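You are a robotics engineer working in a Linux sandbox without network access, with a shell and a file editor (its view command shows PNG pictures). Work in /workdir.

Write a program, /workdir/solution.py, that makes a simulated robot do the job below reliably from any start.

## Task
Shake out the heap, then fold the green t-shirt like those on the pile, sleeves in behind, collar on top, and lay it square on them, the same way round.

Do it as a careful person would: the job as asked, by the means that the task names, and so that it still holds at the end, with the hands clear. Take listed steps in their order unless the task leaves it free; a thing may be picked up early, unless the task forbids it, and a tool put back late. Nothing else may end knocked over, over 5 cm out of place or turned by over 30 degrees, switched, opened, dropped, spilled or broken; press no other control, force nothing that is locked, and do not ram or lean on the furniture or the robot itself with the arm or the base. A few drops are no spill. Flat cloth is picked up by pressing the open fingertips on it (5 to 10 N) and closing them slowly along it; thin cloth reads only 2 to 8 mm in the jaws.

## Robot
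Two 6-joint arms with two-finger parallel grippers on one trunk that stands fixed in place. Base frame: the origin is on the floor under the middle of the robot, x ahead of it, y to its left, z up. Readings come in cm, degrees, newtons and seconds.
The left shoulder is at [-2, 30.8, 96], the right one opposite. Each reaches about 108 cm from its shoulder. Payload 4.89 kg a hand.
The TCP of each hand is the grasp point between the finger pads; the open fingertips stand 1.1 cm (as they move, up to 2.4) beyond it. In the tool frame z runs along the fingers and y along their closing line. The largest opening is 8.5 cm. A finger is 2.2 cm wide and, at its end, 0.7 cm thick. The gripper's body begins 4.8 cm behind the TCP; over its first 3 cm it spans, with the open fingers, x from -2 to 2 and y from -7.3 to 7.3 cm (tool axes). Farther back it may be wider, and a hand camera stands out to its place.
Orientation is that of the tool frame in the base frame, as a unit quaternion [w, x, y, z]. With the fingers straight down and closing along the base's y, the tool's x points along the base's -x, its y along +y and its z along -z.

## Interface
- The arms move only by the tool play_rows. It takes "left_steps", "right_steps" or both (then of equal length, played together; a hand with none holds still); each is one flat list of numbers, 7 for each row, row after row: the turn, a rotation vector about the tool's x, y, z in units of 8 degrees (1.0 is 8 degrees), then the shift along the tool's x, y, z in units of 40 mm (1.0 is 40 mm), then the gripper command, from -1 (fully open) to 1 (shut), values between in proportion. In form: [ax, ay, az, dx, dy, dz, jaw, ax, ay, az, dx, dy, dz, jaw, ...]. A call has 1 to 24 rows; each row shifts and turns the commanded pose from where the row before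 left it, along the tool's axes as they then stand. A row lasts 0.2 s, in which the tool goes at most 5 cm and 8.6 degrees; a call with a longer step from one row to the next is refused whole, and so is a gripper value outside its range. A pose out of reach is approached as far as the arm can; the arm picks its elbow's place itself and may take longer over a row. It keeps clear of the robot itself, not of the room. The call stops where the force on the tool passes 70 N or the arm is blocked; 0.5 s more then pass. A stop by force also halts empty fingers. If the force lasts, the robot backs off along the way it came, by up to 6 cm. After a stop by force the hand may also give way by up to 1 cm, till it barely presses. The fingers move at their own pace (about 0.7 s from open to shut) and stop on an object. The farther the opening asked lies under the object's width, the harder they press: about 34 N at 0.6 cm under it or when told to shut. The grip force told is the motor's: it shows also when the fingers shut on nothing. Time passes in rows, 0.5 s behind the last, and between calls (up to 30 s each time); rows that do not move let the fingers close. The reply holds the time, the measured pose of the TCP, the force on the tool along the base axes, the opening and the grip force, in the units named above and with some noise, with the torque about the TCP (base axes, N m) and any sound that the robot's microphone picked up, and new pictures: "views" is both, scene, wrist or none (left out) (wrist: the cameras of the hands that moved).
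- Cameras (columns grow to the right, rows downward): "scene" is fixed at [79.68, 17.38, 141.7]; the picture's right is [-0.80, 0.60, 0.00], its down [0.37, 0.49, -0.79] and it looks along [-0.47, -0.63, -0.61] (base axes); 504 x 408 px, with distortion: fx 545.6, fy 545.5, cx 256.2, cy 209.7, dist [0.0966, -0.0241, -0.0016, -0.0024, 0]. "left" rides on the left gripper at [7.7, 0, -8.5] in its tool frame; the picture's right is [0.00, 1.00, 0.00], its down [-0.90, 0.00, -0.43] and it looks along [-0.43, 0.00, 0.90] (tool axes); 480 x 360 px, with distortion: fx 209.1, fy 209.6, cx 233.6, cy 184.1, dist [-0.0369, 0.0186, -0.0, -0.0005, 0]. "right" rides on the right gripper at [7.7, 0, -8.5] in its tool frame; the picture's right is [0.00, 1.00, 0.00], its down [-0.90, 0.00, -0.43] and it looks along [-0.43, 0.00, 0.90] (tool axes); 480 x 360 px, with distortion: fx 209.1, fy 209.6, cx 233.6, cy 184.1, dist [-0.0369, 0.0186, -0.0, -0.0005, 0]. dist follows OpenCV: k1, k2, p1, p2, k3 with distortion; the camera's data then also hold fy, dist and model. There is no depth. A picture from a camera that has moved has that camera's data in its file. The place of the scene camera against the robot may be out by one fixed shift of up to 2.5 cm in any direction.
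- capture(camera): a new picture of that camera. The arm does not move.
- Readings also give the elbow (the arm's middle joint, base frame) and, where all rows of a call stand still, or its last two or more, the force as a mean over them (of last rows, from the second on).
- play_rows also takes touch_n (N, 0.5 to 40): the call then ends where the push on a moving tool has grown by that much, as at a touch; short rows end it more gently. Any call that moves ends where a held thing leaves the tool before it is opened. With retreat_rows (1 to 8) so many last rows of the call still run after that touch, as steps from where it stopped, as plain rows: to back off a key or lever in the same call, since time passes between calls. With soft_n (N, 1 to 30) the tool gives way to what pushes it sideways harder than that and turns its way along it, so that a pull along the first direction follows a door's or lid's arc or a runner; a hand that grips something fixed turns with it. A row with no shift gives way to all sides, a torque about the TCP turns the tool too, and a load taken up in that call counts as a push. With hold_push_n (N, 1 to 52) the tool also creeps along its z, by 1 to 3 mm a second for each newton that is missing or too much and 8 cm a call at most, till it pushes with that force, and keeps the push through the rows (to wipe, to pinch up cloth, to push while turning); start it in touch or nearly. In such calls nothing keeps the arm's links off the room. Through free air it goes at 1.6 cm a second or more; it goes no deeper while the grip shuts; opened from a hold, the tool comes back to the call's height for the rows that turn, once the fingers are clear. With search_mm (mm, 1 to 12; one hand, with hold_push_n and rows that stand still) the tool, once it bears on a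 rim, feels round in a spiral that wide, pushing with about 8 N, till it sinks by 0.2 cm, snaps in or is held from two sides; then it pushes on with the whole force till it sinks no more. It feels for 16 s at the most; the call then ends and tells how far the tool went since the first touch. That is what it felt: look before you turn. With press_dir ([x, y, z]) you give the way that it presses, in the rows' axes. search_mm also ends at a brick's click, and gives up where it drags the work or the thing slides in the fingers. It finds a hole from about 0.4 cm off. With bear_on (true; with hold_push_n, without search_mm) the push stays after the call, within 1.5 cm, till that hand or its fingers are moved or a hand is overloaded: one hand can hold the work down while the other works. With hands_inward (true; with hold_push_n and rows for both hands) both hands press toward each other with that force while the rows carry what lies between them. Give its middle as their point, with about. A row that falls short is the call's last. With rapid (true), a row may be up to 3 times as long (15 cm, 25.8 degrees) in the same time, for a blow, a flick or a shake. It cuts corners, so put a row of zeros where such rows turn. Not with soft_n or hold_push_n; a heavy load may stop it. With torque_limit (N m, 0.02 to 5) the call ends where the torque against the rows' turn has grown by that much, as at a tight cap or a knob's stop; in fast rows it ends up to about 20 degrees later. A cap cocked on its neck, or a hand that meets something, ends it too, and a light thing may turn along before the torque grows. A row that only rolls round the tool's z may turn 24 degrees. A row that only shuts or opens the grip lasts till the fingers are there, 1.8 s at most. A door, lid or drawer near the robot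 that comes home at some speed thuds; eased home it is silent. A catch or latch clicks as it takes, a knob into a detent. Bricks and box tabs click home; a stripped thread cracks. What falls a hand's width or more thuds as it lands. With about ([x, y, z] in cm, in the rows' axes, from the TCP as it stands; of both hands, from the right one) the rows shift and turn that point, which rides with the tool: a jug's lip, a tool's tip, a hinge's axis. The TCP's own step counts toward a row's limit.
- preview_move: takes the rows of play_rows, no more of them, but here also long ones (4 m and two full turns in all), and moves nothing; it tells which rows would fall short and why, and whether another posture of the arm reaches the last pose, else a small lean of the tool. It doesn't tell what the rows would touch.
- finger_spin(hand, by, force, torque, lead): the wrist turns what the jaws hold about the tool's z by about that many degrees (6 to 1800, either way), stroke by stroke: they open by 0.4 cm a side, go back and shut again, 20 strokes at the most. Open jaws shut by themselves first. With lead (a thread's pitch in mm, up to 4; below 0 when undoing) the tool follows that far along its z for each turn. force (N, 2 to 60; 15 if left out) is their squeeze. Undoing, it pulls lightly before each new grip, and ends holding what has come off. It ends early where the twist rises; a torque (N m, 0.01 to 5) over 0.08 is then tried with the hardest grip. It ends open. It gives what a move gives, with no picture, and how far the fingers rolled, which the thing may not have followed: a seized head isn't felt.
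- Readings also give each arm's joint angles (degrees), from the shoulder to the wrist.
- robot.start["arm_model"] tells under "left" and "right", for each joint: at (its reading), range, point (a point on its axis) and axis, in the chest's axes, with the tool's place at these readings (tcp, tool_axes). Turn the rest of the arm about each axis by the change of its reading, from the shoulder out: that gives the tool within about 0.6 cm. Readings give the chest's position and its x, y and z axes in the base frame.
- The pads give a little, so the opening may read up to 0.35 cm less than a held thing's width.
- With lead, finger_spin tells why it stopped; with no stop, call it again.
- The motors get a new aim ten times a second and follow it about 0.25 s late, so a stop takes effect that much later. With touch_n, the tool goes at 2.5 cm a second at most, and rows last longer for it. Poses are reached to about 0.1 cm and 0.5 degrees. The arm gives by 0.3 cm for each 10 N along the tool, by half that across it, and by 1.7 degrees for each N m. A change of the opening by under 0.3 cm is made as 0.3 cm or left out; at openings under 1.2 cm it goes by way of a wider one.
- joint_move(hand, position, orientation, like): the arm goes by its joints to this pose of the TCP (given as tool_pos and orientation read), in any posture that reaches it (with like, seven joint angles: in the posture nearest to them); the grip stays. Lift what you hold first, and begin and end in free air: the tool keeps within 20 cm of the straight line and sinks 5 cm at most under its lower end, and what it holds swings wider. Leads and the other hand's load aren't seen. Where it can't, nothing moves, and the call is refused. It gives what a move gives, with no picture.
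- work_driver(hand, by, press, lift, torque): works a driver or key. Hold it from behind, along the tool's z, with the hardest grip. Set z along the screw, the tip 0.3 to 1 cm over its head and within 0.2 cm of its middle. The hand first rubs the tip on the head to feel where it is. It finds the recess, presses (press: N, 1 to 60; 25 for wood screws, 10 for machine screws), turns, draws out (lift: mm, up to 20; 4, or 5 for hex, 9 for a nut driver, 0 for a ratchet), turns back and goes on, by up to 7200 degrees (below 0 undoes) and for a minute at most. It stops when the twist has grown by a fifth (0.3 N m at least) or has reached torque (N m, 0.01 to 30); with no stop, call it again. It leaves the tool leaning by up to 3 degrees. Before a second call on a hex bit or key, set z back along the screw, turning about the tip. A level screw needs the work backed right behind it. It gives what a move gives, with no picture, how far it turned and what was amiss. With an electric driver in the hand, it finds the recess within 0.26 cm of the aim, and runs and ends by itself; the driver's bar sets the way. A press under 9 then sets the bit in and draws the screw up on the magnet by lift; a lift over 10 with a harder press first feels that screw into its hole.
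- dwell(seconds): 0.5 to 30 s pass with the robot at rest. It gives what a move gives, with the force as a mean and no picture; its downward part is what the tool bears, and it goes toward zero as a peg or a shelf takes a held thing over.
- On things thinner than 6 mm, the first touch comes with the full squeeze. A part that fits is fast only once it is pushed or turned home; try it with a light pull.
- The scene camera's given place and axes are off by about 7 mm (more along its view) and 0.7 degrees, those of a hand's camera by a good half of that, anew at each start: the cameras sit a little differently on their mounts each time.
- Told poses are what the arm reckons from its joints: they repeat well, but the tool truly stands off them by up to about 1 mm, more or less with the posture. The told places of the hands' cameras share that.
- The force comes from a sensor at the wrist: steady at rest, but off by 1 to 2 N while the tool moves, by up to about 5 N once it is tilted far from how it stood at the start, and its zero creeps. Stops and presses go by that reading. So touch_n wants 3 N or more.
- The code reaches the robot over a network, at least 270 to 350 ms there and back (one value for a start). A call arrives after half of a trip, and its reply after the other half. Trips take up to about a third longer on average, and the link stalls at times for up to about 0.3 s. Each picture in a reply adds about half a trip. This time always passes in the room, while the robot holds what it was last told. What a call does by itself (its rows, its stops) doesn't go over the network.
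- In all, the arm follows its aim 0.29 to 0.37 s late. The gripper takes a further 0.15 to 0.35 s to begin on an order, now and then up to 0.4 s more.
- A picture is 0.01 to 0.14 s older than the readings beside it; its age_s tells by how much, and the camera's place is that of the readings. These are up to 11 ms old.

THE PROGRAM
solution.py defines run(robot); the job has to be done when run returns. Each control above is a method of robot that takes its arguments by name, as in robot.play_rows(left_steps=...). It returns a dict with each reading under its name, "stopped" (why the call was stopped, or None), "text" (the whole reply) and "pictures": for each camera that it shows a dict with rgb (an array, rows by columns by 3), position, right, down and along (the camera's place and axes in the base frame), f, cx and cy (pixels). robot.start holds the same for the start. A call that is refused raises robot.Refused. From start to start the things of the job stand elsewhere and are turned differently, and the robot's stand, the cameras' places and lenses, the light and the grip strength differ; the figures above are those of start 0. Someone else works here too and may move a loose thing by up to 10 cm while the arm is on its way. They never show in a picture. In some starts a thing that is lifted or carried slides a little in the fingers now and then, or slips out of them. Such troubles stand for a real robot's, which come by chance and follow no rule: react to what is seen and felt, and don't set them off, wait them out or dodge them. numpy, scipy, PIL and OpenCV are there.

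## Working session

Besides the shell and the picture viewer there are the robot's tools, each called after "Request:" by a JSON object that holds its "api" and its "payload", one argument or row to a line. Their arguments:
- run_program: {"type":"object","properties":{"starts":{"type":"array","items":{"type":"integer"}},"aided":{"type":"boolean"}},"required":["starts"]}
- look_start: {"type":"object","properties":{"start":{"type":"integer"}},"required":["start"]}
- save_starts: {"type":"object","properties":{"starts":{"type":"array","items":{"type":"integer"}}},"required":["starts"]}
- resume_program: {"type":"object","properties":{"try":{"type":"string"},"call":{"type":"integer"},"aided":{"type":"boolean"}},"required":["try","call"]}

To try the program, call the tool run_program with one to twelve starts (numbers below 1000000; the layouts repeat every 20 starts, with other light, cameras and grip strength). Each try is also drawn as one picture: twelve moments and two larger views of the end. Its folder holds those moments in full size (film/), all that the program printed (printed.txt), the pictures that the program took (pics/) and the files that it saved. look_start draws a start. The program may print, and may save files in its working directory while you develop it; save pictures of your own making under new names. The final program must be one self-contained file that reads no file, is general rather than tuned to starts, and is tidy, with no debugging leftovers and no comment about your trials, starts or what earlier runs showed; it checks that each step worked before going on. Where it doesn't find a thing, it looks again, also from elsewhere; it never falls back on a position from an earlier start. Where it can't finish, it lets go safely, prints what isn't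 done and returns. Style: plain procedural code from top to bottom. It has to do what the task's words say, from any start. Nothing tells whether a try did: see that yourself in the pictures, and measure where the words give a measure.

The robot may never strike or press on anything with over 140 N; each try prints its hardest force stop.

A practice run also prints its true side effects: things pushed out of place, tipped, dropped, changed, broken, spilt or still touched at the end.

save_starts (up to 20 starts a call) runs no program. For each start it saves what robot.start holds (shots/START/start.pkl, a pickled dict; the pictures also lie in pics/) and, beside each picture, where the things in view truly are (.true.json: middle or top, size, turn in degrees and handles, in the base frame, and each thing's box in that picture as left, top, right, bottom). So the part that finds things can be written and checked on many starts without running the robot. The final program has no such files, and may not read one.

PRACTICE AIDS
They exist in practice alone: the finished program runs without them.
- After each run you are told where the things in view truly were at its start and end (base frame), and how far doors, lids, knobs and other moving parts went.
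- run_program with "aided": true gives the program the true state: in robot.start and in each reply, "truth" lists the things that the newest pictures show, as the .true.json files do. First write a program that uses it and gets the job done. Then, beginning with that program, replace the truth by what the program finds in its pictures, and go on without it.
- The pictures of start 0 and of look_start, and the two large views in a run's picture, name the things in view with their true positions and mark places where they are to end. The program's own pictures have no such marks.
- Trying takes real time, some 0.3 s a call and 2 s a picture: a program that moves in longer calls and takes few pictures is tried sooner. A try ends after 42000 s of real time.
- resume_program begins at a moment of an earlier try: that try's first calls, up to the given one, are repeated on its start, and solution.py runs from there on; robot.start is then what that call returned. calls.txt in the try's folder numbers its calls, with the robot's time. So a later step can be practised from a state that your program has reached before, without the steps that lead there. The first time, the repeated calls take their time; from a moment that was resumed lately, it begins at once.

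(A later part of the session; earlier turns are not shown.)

```bash
cd /workdir && ls && ls dev src runs | head -100 && cat src/a_head.py && cat src/b_vision.py
```

```text
dev
old
pics
runs
shots
solution.py
src
start0
view
dev:
arm.py
build.sh
e1.py
e10.py
e2.py
e3.py
e4.py
e5.py
e6.py
e7.py
e8a.py
e9.py
geo.py
kin.py
lib.py
lib2.py
lib3.py
m10.py
m5.py
m6.py
m9.py
mock.py
mock.sh
mont.py
ov.py
st2.py
stages.py
v1.py
zoom.py

runs:
002_start1
003_start0
004_start0
004_start12
004_start5
005_start11
005_start12
005_start14
005_start15
005_start16
005_start17
005_start18
005_start19
005_start3
005_start6
005_start7
005_start9
006_start11
006_start12
006_start14
006_start15
006_start16
006_start18
006_start19
006_start6
006_start7
006_start9
007_start11
007_start12
007_start14
007_start15
007_start16
007_start18
007_start19
007_start3
007_start6
007_start7
007_start9
008_start0
008_start1
008_start11
008_start12
008_start14
008_start15
008_start16
008_start18
008_start19
008_start3
008_start6
008_start9
009_start0
009_start1
009_start11
009_start12
009_start15
009_start3
009_start6
010_start1
010_start11
010_start12
010_start15
010_start16
010_start19
010_start3
010_start9
011_start0
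011_start1
011_start11
"""Shake out a heaped t-shirt, fold it like the shirts on the pile and lay it on them.

Lengths are in cm and angles in degrees, in the robot's base frame.
"""
import cv2
import numpy as np
from scipy import ndimage, optimize
from scipy.spatial.transform import Rotation

HANDS = ('left', 'right')
SIDE = {'left': 1, 'right': -1}
ARM_BASE = {'left': np.array([6.0, 42.0, 96.0]), 'right': np.array([6.0, -42.0, 96.0])}
UP = np.array([0.0, 0.0, 1.0])
OPEN, SHUT = 8.5, 0.0
CAMERA = np.array([7.7, 0.0, -8.5])

# The ways in which a hand may swing and twist away from a wanted orientation to ease the arm.
SWINGS = Rotation.concatenate([
    Rotation.from_rotvec([(a, b, 0) for a in range(-90, 91, 3) for b in range(-90, 91, 3) if np.hypot(a, b) <= 95],
                         degrees=True) * Rotation.from_euler('z', twist, degrees=True)
    for twist in (0, -12, 12, -25, 25)])
SWING_SIZES, SWINGS = np.degrees(SWINGS.magnitude()), SWINGS.as_matrix()

# Half the outline of the flat shirt, as (sideways, up) from the middle of the back of its neck.
OUTLINE = np.array([(0, 0), (4, 0.5), (7.6, 2.2), (9, 0.8), (21, -4.5), (37, -15.3), (29.7, -28), (24.7, -26)])
SLEEVE_TIP = np.array([34.5, -15.3])
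HEM_LEVEL = -65.5
HALF_WIDTH = 24.0
BOARD_RIM = np.array([3.2, 3.2])    # how much longer and wider the board is than the shirts on it

# The map on which pictures are laid out, as seen from straight above.
CELL = 0.25
MAP_ORIGIN = np.array([10.0, -80.0])
MAP = MAP_ORIGIN + CELL * np.stack(np.mgrid[:460, :880], axis=-1)

now = {}    # the robot, its latest readings and the openings last asked of its jaws
room = {}   # what has been measured of the table and the pile


class Mishap(Exception):
    """A step did not work out."""


# ---------------------------------------------------------------- geometry

def toward(angle):
    return np.array([np.cos(np.radians(angle)), np.sin(np.radians(angle))])


def angle_of(vector):
    return np.degrees(np.arctan2(vector[1], vector[0]))


def wrap(angle, around=0, period=360):
    return (angle - around + period / 2) % period - period / 2 + around


def frame(angle):
    return np.column_stack([toward(angle), toward(angle + 90)])


def unit(vector):
    return np.asarray(vector, float) / np.linalg.norm(vector)


def point(xy, z):
    return np.array([xy[0], xy[1], z], float)


# ---------------------------------------------------------------- seeing

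def sample(picture, image, points):
    """The image's values where the points (rows x columns x 3) show; NaN where the hand hides them."""
    axes = np.array([picture['right'], picture['down'], picture['along']], np.float32)
    local = (points - np.array(picture['position'])).astype(np.float32) @ axes.T
    depth = np.maximum(local[..., 2], 0.1)
    x, y = np.clip(local[..., 0] / depth, -2, 2), np.clip(local[..., 1] / depth, -2, 2)
    k1, k2, p1, p2, k3 = picture['dist']
    r2 = x * x + y * y
    gain = 1 + r2 * (k1 + r2 * (k2 + r2 * k3))
    column = (x * gain + 2 * p1 * x * y + p2 * (r2 + 2 * x * x)) * picture['f'] + picture['cx']
    row = (y * gain + p1 * (r2 + 2 * y * y) + 2 * p2 * x * y) * picture['fy'] + picture['cy']
    values = cv2.remap(image, column.astype(np.float32), row.astype(np.float32), cv2.INTER_LINEAR,
                       borderValue=np.nan)
    values[(y > 0.6) | ((y > 0.12) & (np.abs(x) > 0.33)) | (r2 > 2.5) | (depth < 5)] = np.nan
    return values


def green_image(picture):
    """About 1 on the green cloth and 0 elsewhere."""
    red, green, blue = cv2.split(np.log(cv2.GaussianBlur(picture['rgb'].astype(np.float32), (3, 3), 0) + 8))
    tint = green - 0.6 * red - 0.4 * blue
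    tint[blue > green + 0.12] = 0
    return np.clip((tint - 0.03) / 0.31, 0, 1)


def level(z):
    return np.dstack([MAP, np.full(MAP.shape[:2], z)])


def green_maps(pictures, z):
    return np.array([sample(picture, green_image(picture), level(z)) for picture in pictures])


def patches(mask):
    """The sizeable connected parts of a mask with their holes filled, the largest first."""
    labels, count = ndimage.label(cv2.morphologyEx(mask.astype(np.uint8), cv2.MORPH_OPEN, np.ones((3, 3))))
    areas = np.bincount(labels.ravel())[1:] * CELL ** 2
    return [ndimage.binary_fill_holes(labels == k + 1) for k in np.argsort(-areas) if areas[k] > 100]


def box_of(mask, near_angle=0):
    """Middle, angle, size (along that angle, across it) and fullness of the rectangle a patch forms."""
    points = MAP[mask]
    angle = wrap(cv2.minAreaRect(points.astype(np.float32))[2], near_angle, 90)
    for _ in range(2):
        local = points @ frame(angle)
        low, high = local.min(axis=0), local.max(axis=0)
        stations = np.linspace(0.8 * low[0] + 0.2 * high[0], 0.2 * low[0] + 0.8 * high[0], 12)
        cuts = [local[np.abs(local[:, 0] - station) < 0.5, 1] for station in stations]
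        sides = np.array([(cut.min(), cut.max()) for cut in cuts])
        turn = np.degrees(np.arctan(np.polyfit(stations, sides.mean(axis=1), 1)[0]))
        angle += turn
    angle -= turn
    across = np.median(sides, axis=0)
    along = np.percentile(local[:, 0], [0.5, 99.5])
    size = np.array([along[1] - along[0], across[1] - across[0]]) + CELL
    middle = frame(angle) @ [along.mean(), across.mean()]
    inside = (np.abs((points - middle) @ frame(angle)) < size / 2 + 1).all(axis=1)
    fullness = min(inside.sum() * CELL ** 2 / size.prod(), inside.mean())
    return {'middle': middle, 'angle': angle, 'size': size, 'fullness': fullness}


def within(box, margin):
    local = (MAP - box['middle']) @ frame(box['angle'])
    return (np.abs(local) < box['size'] / 2 + margin).all(axis=-1)


def height_by_parallax(pictures, middle, guess):
    """The height at which two pictures agree best on the print around a place."""
    patch = middle + CELL * np.stack(np.mgrid[-44:44, -44:44], axis=-1)
    images = [green_image(picture) for picture in pictures]
    heights = guess + np.arange(-15, 15, 0.2)
    scores = []
    for z in heights:
        points = np.dstack([patch, np.full(patch.shape[:2], z)])
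        a, b = (np.nan_to_num(sample(p, image, points), nan=1).ravel() for p, image in zip(pictures, images))
        scores.append(np.mean((a - a.mean()) * (b - b.mean())) / (a.std() * b.std() + 1e-4))
    return heights[np.argmax(scores)]


def table_edge(pictures, axis, inside, span):
    """Going down one axis from a place on the table, the first straight step in brightness."""
    places = np.arange(inside, inside - 75, -CELL)
    grid = np.meshgrid(places, np.arange(*span, 0.5), indexing='ij')
    points = np.dstack([grid[axis], grid[1 - axis], np.full(grid[0].shape, room['table'])])
    steps = []
    for picture in pictures:
        light = np.log(picture['rgb'].astype(np.float32).mean(axis=2) + 10)
        light[green_image(picture) > 0.4] = np.nan
        light = sample(picture, light, points)
        steps.append(light[6:] - light[:-6])
    steps = np.ma.masked_invalid(np.hstack(steps))
    strength = np.abs(np.ma.median(steps, axis=1).filled(0)) * (steps.count(axis=1) > 25)
    strength = ndimage.gaussian_filter1d(strength, 2)
    if strength.max() < 0.08:
        raise Mishap('an edge of the table is not to be seen')
    first = np.argmax(strength > min(0.12, 0.5 * strength.max()))
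    return places[3 + first + np.argmax(strength[first:first + 10])]


def shirt_patch(pictures, height=0.7):
    """The loose shirt's patch on the table (None if there is none), and which cells were in view."""
    maps = green_maps(pictures, room['table'] + height)
    found = patches((maps > 0.5).any(axis=0) & ~within(room['pile'], 3))
    return (found[0] if found else None), ~np.isnan(maps).all(axis=0)


def outermost(mask, middle, bias):
    """A place on the table just inside the patch's tip that is farthest from the middle, biased one way."""
    usable = (ndimage.distance_transform_edt(mask) * CELL >= 1.3) & (MAP[..., 0] < 96)
    usable &= (MAP[..., 1] > room['right_edge'] + 2.5) & (MAP[..., 0] > max(room['near_edge'] + 2.5, 28))
    if not usable.any():
        raise Mishap('no part of the shirt can be pinched')
    places = MAP[usable]
    score = np.linalg.norm(places - middle, axis=1) + (places - middle) @ bias
    near = np.linalg.norm(places - places[np.argmax(score)], axis=1) < 3
    return places[near & (score > score.max() - 0.8)].mean(axis=0)


def outline_points(side):
    """Points along the neck, both shoulders and one sleeve, and the outward normals there."""
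    corners = np.vstack([OUTLINE[4:0:-1] * (-1, 1), OUTLINE])
    points, normals = [], []
    for a, b in zip(corners, corners[1:]):
        count = int(np.ceil(np.linalg.norm(b - a)))
        points += [a + (b - a) * (k + 0.5) / count for k in range(count)]
        normals += [unit((a[1] - b[1], b[0] - a[0]))] * count
    return np.array(points)[:, ::-1] * (1, side), np.array(normals)[:, ::-1] * (1, side)


def fit_shoulders(mask, seen):
    """Neck, direction of the collar, side of the spread sleeve and the share of the outline that fits."""
    depth = CELL * (ndimage.distance_transform_edt(mask) - ndimage.distance_transform_edt(~mask))
    coarse = np.where(mask, 1, -1 * seen)[::4, ::4].astype(np.float32)
    best = (-np.inf,)
    for side in (1, -1):
        points, normals = outline_points(side)
        for angle in range(0, 360, 5):
            kernel = np.zeros((91, 91), np.float32)
            for offset in (-2.5, -1.2, 1.2, 2.5):
                cells = np.rint((points + offset * normals) @ frame(angle).T).astype(int) + 45
                np.add.at(kernel, tuple(cells.T), -np.sign(offset))
            score = cv2.filter2D(coarse, -1, kernel, borderType=cv2.BORDER_CONSTANT)
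            if score.max() > best[0]:
                best = (score.max(), MAP_ORIGIN + np.unravel_index(np.argmax(score), score.shape), angle, side)
    _, neck, angle, side = best
    points = outline_points(side)[0]

    def misfit(guess):
        cells = ((guess[:2] + points @ frame(guess[2]).T - MAP_ORIGIN) / CELL).T
        return ndimage.map_coordinates(depth, cells, order=1, mode='nearest')

    result = optimize.least_squares(misfit, [*neck, angle], loss='cauchy', f_scale=0.5, diff_step=1e-3).x
    return result[:2], result[2], side, np.mean(np.abs(misfit(result)) < 1.2)


def fit_neck(mask, neck, angle):
    """The middle of the back of the neck, sought near a place, and the share of the collar's outline that fits."""
    depth = CELL * (ndimage.distance_transform_edt(mask) - ndimage.distance_transform_edt(~mask))
    points = outline_points(1)[0]
    points = points[np.abs(points[:, 1]) < 11] @ frame(angle).T
    necks = neck + CELL * np.mgrid[-28:29, -28:29].reshape(2, -1).T
    misfits = np.abs(ndimage.map_coordinates(depth, ((necks[:, None] + points - MAP_ORIGIN) / CELL).T, order=1))
    best = np.argmin(np.minimum(misfits, 1.2).sum(axis=0))
    return necks[best], np.mean(misfits[:, best] < 0.8)


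def print_on(pictures, z, mask):
    """The area of the white print inside a patch, and the print's middle."""
    green = np.nan_to_num(np.fmax.reduce(green_maps(pictures, z)), nan=1)
    white = np.clip(1 - green / 0.7, 0, 1) * (ndimage.distance_transform_edt(mask) * CELL > 2)
    return white.sum() * CELL ** 2, (MAP * white[..., None]).sum(axis=(0, 1)) / max(white.sum(), 1)


def span(mask, axis, station, width=1.0):
    """Where a patch begins and ends along one axis, on a band across the other."""
    places = MAP[mask & (np.abs(MAP[..., 1 - axis] - station) < width), axis]
    if len(places) < 20:
        raise Mishap('the shirt does not lie where it was laid')
    return places.min(), places.max()


def lowest_tip(pictures, hold):
    """The lowest point of the cloth hanging from a hold, carved from several views; None if unseen."""
    x, y, z = np.meshgrid(np.arange(-22, 22, 0.5) + hold[0], np.arange(-22, 22, 0.5) + hold[1],
                          np.arange(room['table'] + 7, hold[2] - 40, 0.5), indexing='ij')
    points = np.stack([x, y, z], axis=-1).reshape(-1, x.shape[2], 3)
    solid = np.all([sample(p, green_image(p), points) > 0.5 for p in pictures], axis=0).reshape(x.shape)
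    labels, count = ndimage.label(solid, np.ones((3, 3, 3)))
    if count == 0 or solid.sum() < 500:
        return None
    body = points.reshape(*x.shape, 3)[labels == 1 + np.argmax(np.bincount(labels.ravel())[1:])]
    lowest = body[:, 2].min()
    return point(body[body[:, 2] < lowest + 2].mean(axis=0), lowest)
```

```bash
cd /workdir && cat src/c_motion.py && cat src/d_pile.py
```

```text
# ---------------------------------------------------------------- moving

def pose(hand):
    w, x, y, z = now['reading'][hand + '_orientation']
    return np.array(now['reading'][hand + '_tool_pos'], float), Rotation.from_quat([x, y, z, w]).as_matrix()


def tool(yaw, lean=0, lean_to=None):
    """Fingers down and closing square to the yaw, then swung out by the lean (toward the yaw by default)."""
    x, y = toward(yaw if lean_to is None else lean_to)
    swing = Rotation.from_rotvec([lean * y, -lean * x, 0], degrees=True)
    return (swing * Rotation.from_euler('z', yaw, degrees=True)).as_matrix() @ np.diag([-1.0, 1.0, -1.0])


def bearing(hand, xy):
    return angle_of(np.asarray(xy)[:2] - ARM_BASE[hand][:2])


def strain(hand, position, tools):
    """By how much each of these orientations would take the arm past its limits; 0 where it is at ease."""
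    fingers = tools[:, :, 2]
    wrist = position - 24.2 * fingers - ARM_BASE[hand]
    radius = np.maximum(np.hypot(wrist[:, 0], wrist[:, 1]), 1e-6)
    swivel = np.arctan2(wrist[:, 1], wrist[:, 0]) + SIDE[hand] * np.arcsin(np.minimum(1, 13.3 / radius))
    outward = np.column_stack([np.cos(swivel), np.sin(swivel), 0 * swivel])
    link = np.cross(fingers, np.cross(UP, outward))
    bend = np.maximum(np.linalg.norm(link, axis=1), 1e-6)
    link /= bend[:, None]
    forearm_end = wrist - 10 * link
    stretch = np.hypot((forearm_end * outward).sum(axis=1), forearm_end[:, 2])
    roll = np.degrees(np.arccos(np.clip(-(link * tools[:, :, 0]).sum(axis=1), -1, 1)))
    floor = min(position[2] - 2.4, room['table'] + 6)
    camera_z = position[2] + tools[:, 2] @ CAMERA
    knuckle_z = position[2] - 6.5 * np.abs(tools[:, 2, 1]) - 7.5 * tools[:, 2, 2]
    excess = [stretch - 79.5, 21 - stretch, 19 - radius, (roll - 165) / 5, (0.45 - bend) * 30,
              floor + 3.5 - camera_z, floor + 1.5 - knuckle_z]
    return np.maximum(excess, 0).sum(axis=0)


def eased(hand, position, wanted):
    """The pose at this position whose orientation is nearest to the wanted one and within reach."""
    if strain(hand, position, wanted[None])[0] == 0:
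        return position, wanted
    options = SWINGS @ wanted
    return position, options[np.argmin(SWING_SIZES + 40 * strain(hand, position, options))]


def place(hand, xy, height, yaw, lean=0, lean_to=None):
    return eased(hand, point(xy, room['table'] + height), tool(yaw, lean, lean_to))


def in_reach(hand, xy, height, yaw):
    position, orientation = place(hand, xy, height, yaw)
    return strain(hand, position, orientation[None])[0] < 0.5


def play(paths, views=None, **options):
    """Run each hand through its list of (position, orientation, opening), one row to each."""
    count = len(next(iter(paths.values())))
    for first in range(0, count, 24):
        steps = {}
        for hand, path in paths.items():
            position, orientation = path[first - 1][:2] if first else pose(hand)
            rows = []
            for next_position, next_orientation, opening in path[first:first + 24]:
                turn = Rotation.from_matrix(orientation.T @ next_orientation).as_rotvec(degrees=True)
                rows += [*turn / 8, *orientation.T @ (next_position - position) / 4, 1 - 2 * opening / OPEN]
                position, orientation = next_position, next_orientation
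                now[hand] = opening
            steps[hand + '_steps'] = [float(value) for value in rows]
        if views and first + 24 >= count:
            steps['views'] = views
        now['reading'] = now['robot'].play_rows(**steps, **options)
        if now['reading']['stopped']:
            if 'touch_n' in options:
                return
            raise Mishap(now['reading']['stopped'])
        for hand, path in paths.items():
            if np.linalg.norm(pose(hand)[0] - path[first:first + 24][-1][0]) > 4 and not options:
                raise Mishap(f'the {hand} hand fell short')


def move(step=4.0, turn=7.5, opening=None, **options):
    """Take the hands named together through their lists of poses, at most step cm to a row."""
    ways = {hand: [pose(hand)] + options.pop(hand) for hand in HANDS if hand in options}
    paths = {hand: [] for hand in ways}
    for leg in range(len(next(iter(ways.values()))) - 1):
        shifts = {hand: way[leg + 1][0] - way[leg][0] for hand, way in ways.items()}
        turns = {hand: Rotation.from_matrix(way[leg][1].T @ way[leg + 1][1]).as_rotvec(degrees=True)
                 for hand, way in ways.items()}
        count = int(np.ceil(max(1, *(np.linalg.norm(shift) / step for shift in shifts.values()),
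                                *(np.linalg.norm(angle) / turn for angle in turns.values()))))
        for hand, way in ways.items():
            position, orientation = way[leg]
            for share in np.arange(1, count + 1) / count:
                rolled = orientation @ Rotation.from_rotvec(turns[hand] * share, degrees=True).as_matrix()
                paths[hand].append((position + shifts[hand] * share, rolled, now[hand] if opening is None else opening))
    play(paths, **options)
    for hand, way in ways.items():    #DBG
        if np.linalg.norm(pose(hand)[0] - way[-1][0]) > 0.9 and 'touch_n' not in options: log('  short', hand, pose(hand)[0], way[-1][0])    #DBG


def gap(hand):
    return now['reading'][hand + '_finger_gap']


def holding(hand):
    return now[hand] == SHUT and gap(hand) > 0.08


def check_hold(hands):
    if not all(holding(hand) for hand in hands):
        raise Mishap('the cloth is not in the fingers')


def set_jaws(openings):
    play({hand: [(*pose(hand), opening)] for hand, opening in openings.items()})


def tighten(hands):
    """The jaws can come to rest on soft cloth with little force: ease them open and shut them again."""
    if any(gap(hand) > 1.1 for hand in hands):
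        set_jaws({hand: SHUT for hand in hands})
    for _ in range(2):
        slack = [hand for hand in hands if holding(hand) and now['reading'][hand + '_grasp_force'] < 14]
        if slack:
            show('slack')    #DBG
            set_jaws({hand: gap(hand) + 0.35 for hand in slack})
            set_jaws({hand: SHUT for hand in slack})


def pinch(spots, opening=4.5, height=0):
    """Pinch up the cloth at each hand's (place, yaw) by pressing on it and closing."""
    for _ in range(2):
        move(opening=opening, **{hand: [place(hand, xy, height + above, yaw) for above in (12, 3.3)]
                                 for hand, (xy, yaw) in spots.items()})
        closing = [opening] * 4 + [0.6 * opening, SHUT, SHUT]
        play({hand: [(pose(hand)[0] + 0.06 * (k % 2 == 0) * pose(hand)[1][:, 0], pose(hand)[1], width)
                     for k, width in enumerate(closing)] for hand in spots}, hold_push_n=7)
        tighten(list(spots))
        show('pinched')    #DBG
        spots = {hand: spot for hand, spot in spots.items() if not holding(hand)}
        if not spots:
            return
    raise Mishap('the fingers closed on nothing')


def release(hands, opening=2.5):
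    set_jaws({hand: opening for hand in hands})
    play({hand: [(pose(hand)[0] - back * pose(hand)[1][:, 2], pose(hand)[1], opening) for back in (1, 2.5, 5, 8, 11)]
          for hand in hands})


def shake(hands, stroke, times):
    paths = {}
    for hand in hands:
        position, orientation = pose(hand)
        paths[hand] = [(position - UP * drop, orientation, SHUT) for drop in (stroke, stroke, 0, 0)] * times
    play(paths, rapid=True)
    check_hold(hands)


def view_pose(hand, xy, height):
    """The pose that puts the hand's camera as nearly above a place as the arm allows."""
    homeward = unit(ARM_BASE[hand][:2] - xy)
    for back in range(0, 80, 2):
        eye = point(xy + back * homeward, room['table'] + height)
        orientation = tool(0, np.degrees(np.arctan2(xy[0] - eye[0], height)) - 10)
        if strain(hand, eye - orientation @ CAMERA, orientation[None])[0] == 0:
            break
    return eye - orientation @ CAMERA, orientation


def snap(hand):
    return now['robot'].capture(camera=hand)['pictures'][hand]


def look(height, **places):
    """Pictures from above the places, one from each hand named."""
    move(opening=OPEN, **{hand: [view_pose(hand, np.asarray(xy, float), height)] for hand, xy in places.items()})
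    return [snap(hand) for hand in places]


def park(hand):
    return place(hand, (48, 62 if hand == 'left' else min(-35, room['right_edge'] - 10)), 42, 0)


# ---------------------------------------------------------------- the table and the pile

def survey():
    """Find the pile and the heap, and measure the table and the pile."""
    room['table'] = 75.0
    for y in (10, 40, -15):
        pictures = [picture for x in (66, 44) for picture in look(66, left=(x, y + 33), right=(x, y - 33))]
        boxes = [box_of(patch) for patch in patches((green_maps(pictures, room['table'] + 3) > 0.5).any(axis=0))]
        if len(boxes) >= 2:
            break
    else:
        raise Mishap('the heap and the pile are not both in sight')
    pile, heap = sorted(boxes[:2], key=lambda box: -box['fullness'] * box['size'].prod())
    room['pile'], room['shirt'] = pile, heap['middle']

    pair = look(52, left=pile['middle'] + (0, 6)) + look(52, left=pile['middle'] - (0, 16))
    room['pile_top'] = height_by_parallax(pair, pile['middle'], room['table'] + 4)
    bare = pile['middle'] + 27 * unit(heap['middle'] - pile['middle'])
    above = place('left', bare, room['pile_top'] + 2 - room['table'], 0)
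    move(left=[above])
    move(left=[(above[0] - 16 * UP, above[1])], step=0.7, touch_n=4)
    if not now['reading']['stopped']:
        raise Mishap('no table was felt beside the pile')
    position, orientation = pose('left')
    room['table'] = position[2] - 1.1 - 5 * abs(orientation[2, 1])
    show('table')    #DBG
    move(left=[(position + 22 * UP, orientation)])

    x, y = heap['middle']
    room['right_edge'] = table_edge(pictures, 1, y + 15, (x - 35, x + 30))
    room['near_edge'] = table_edge(pictures, 0, x, (room['right_edge'] + 3, room['right_edge'] + 55))
    room['clear'] = y + 18
    room['pile'] = pile = measure_pile(pile)
    room['size'], room['home'] = pile['size'], np.array([*pile['middle'], pile['angle']])
    log('SURVEY', {k: v for k, v in room.items() if k != 'home'})    #DBG


def measure_pile(expected):
    """The rectangle that the pile forms, looked for near where it is expected."""
    for height in (54, 68):
        green = green_maps(look(height, left=expected['middle']), room['pile_top'] - 1)[0] > 0.5
        green &= (np.linalg.norm(MAP - expected['middle'], axis=-1) < 42) & (MAP[..., 1] > room['clear'])
        boxes = [box_of(patch, expected['angle']) for patch in patches(green)]
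        boxes = [box for box in boxes if np.linalg.norm(box['middle'] - expected['middle']) < 16]
        if boxes and (boxes[0]['fullness'] > 0.88 or height == 68):
            log('  pile', boxes[0], pile_truth())    #DBG
            return boxes[0]
    raise Mishap('the pile is not where it was')


def pushes(start, end, count=4, slack=0):
    """For poses (x, y, angle) of the pile's board: the cost of sliding it from start to end in one arc
    (infinite if the left hand cannot), and the places (as x + iy) and headings of the pushing fingers.

    The board rubs on its four corners; the sum of that friction tells which side to push, and where."""
    start, end = start[..., None, :], end[..., None, :]
    origin, chord = start[..., 0] + 1j * start[..., 1], (end - start)[..., :2] @ [1, 1j]
    facing, turn = np.exp(1j * np.radians(start[..., 2])), 1j * np.radians((end - start)[..., 2] + 1e-3)
    half_length, half_width = (room['size'] + BOARD_RIM) / 2
    corners = half_length * np.array([1, 1, -1, -1]) + 1j * half_width * np.array([1, -1, 1, -1])
    rubs = chord * turn / np.expm1(turn) / facing + turn * corners
    travel = np.abs(rubs).mean(axis=-1)
    rubs /= np.abs(rubs)
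    force, moment = rubs.sum(axis=-1, keepdims=True), (corners.conj() * rubs).imag.sum(axis=-1, keepdims=True)
    quarter = np.rint(np.angle(force) * 2 / np.pi)
    force = force / 1j ** quarter + 1e-6
    depth, breadth = np.where(quarter % 2, half_width, half_length), np.where(quarter % 2, half_length, half_width)
    lever, slant = -(moment + depth * force.imag) / force.real, np.abs(np.angle(force, deg=True))

    turns = turn * np.linspace(0, 1, count)
    middles, facings = origin + chord * np.expm1(turns) / np.expm1(turn), facing * np.exp(turns)
    headings = facings * 1j ** quarter
    fingers = middles + headings * (-depth - 0.7 + 1j * np.clip(lever, 6 - breadth, breadth - 6))
    reach = np.abs(fingers - 5 * headings - complex(*ARM_BASE['left'][:2]))
    rim = middles[..., None] + facings[..., None] * corners
    possible = (slant < 20 + 6 * slack) & (np.abs(lever) < breadth - 4 + 2 * slack)
    possible = possible & (reach > 35 - 3 * slack) & (reach < 86 + 2.5 * slack)
    possible &= rim.real.min(axis=-1) > room['near_edge'] - 1 - 2 * slack
    possible &= (rim.imag.min(axis=-1) > room['clear'] - 2 * slack) & (fingers.imag > room['clear'] + 5)
    return np.where(possible.all(axis=-1), travel + 0.5 * slant[..., 0], np.inf), fingers, np.angle(headings, deg=True)


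def next_stop(here, goal):
    """The board's pose after the first of the fewest pushes that take it to the goal; None if there are none."""
    nudges = np.mgrid[-1:2, -1:2, -1:2].reshape(3, -1).T
    stops = goal + nudges * (1, 1, 3)
    cost = pushes(here, stops, slack=1)[0] + 8 * np.abs(nudges).sum(axis=1)
    if np.isinf(cost.min()):
        stops = np.mgrid[36:90:3, -10:105:3, -120:46:10].reshape(3, -1).T.astype(float)
        first, last = pushes(here, stops, slack=0.5)[0], pushes(stops, goal)[0]
        cost = first + last
        if np.isinf(cost.min()):
            after, before = np.argsort(first)[:600:2], np.argsort(last)[:600:2]
            cost[after] = first[after] + (pushes(stops[after, None], stops[before])[0] + last[before]).min(axis=1)
    return stops[np.argmin(cost)] if np.isfinite(cost.min()) else None


def slide_pile(goal, tolerance):
    """Slide the pile on its board with the left hand's open fingers to a pose (x, y, angle). Tells if it got there."""
    for attempt in range(7):
        here = np.array([*room['pile']['middle'], room['pile']['angle']])
        if (np.abs(here - goal) < tolerance).all():
            return True
        stop = next_stop(here, np.asarray(goal, float))
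        log('PUSH from', here, 'to', goal, 'via', stop)    #DBG
        if stop is None or attempt == 6:
            return False
        _, places, headings = pushes(here, stop, 12)
        places = np.column_stack([places.real, places.imag])
        rolls = wrap(headings - [bearing('left', xy) for xy in places])
        spin = 180 * (np.abs(rolls).max() > 155)

        def finger(k, back, height):
            return (point(places[k] - back * toward(headings[k]), room['table'] + height),
                    tool(headings[k] + spin, 10, headings[k]))

        start = finger(0, 3, 0)[0][:2]
        move(opening=OPEN, left=[place('left', start, 26, headings[0] + spin), finger(0, 3, 12), finger(0, 3, 1.7)])
        move(step=2.2, left=[finger(k, 0, 1.7) for k in range(12)])
        show('pushed')    #DBG
        move(left=[finger(-1, 3, 2.7), finger(-1, 3, 14), place('left', places[-1], 30, headings[-1] + spin)])
        room['pile'] = measure_pile({'middle': stop[:2], 'angle': stop[2]})


def check_pile():
    """Look at the pile again; where someone has shifted it, it belongs that much farther on."""
    pile = measure_pile(room['pile'])
    shift = pile['middle'] - room['pile']['middle']
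    if np.linalg.norm(shift) > 2:
        room['home'][:2] += shift
    room['pile'] = pile
```

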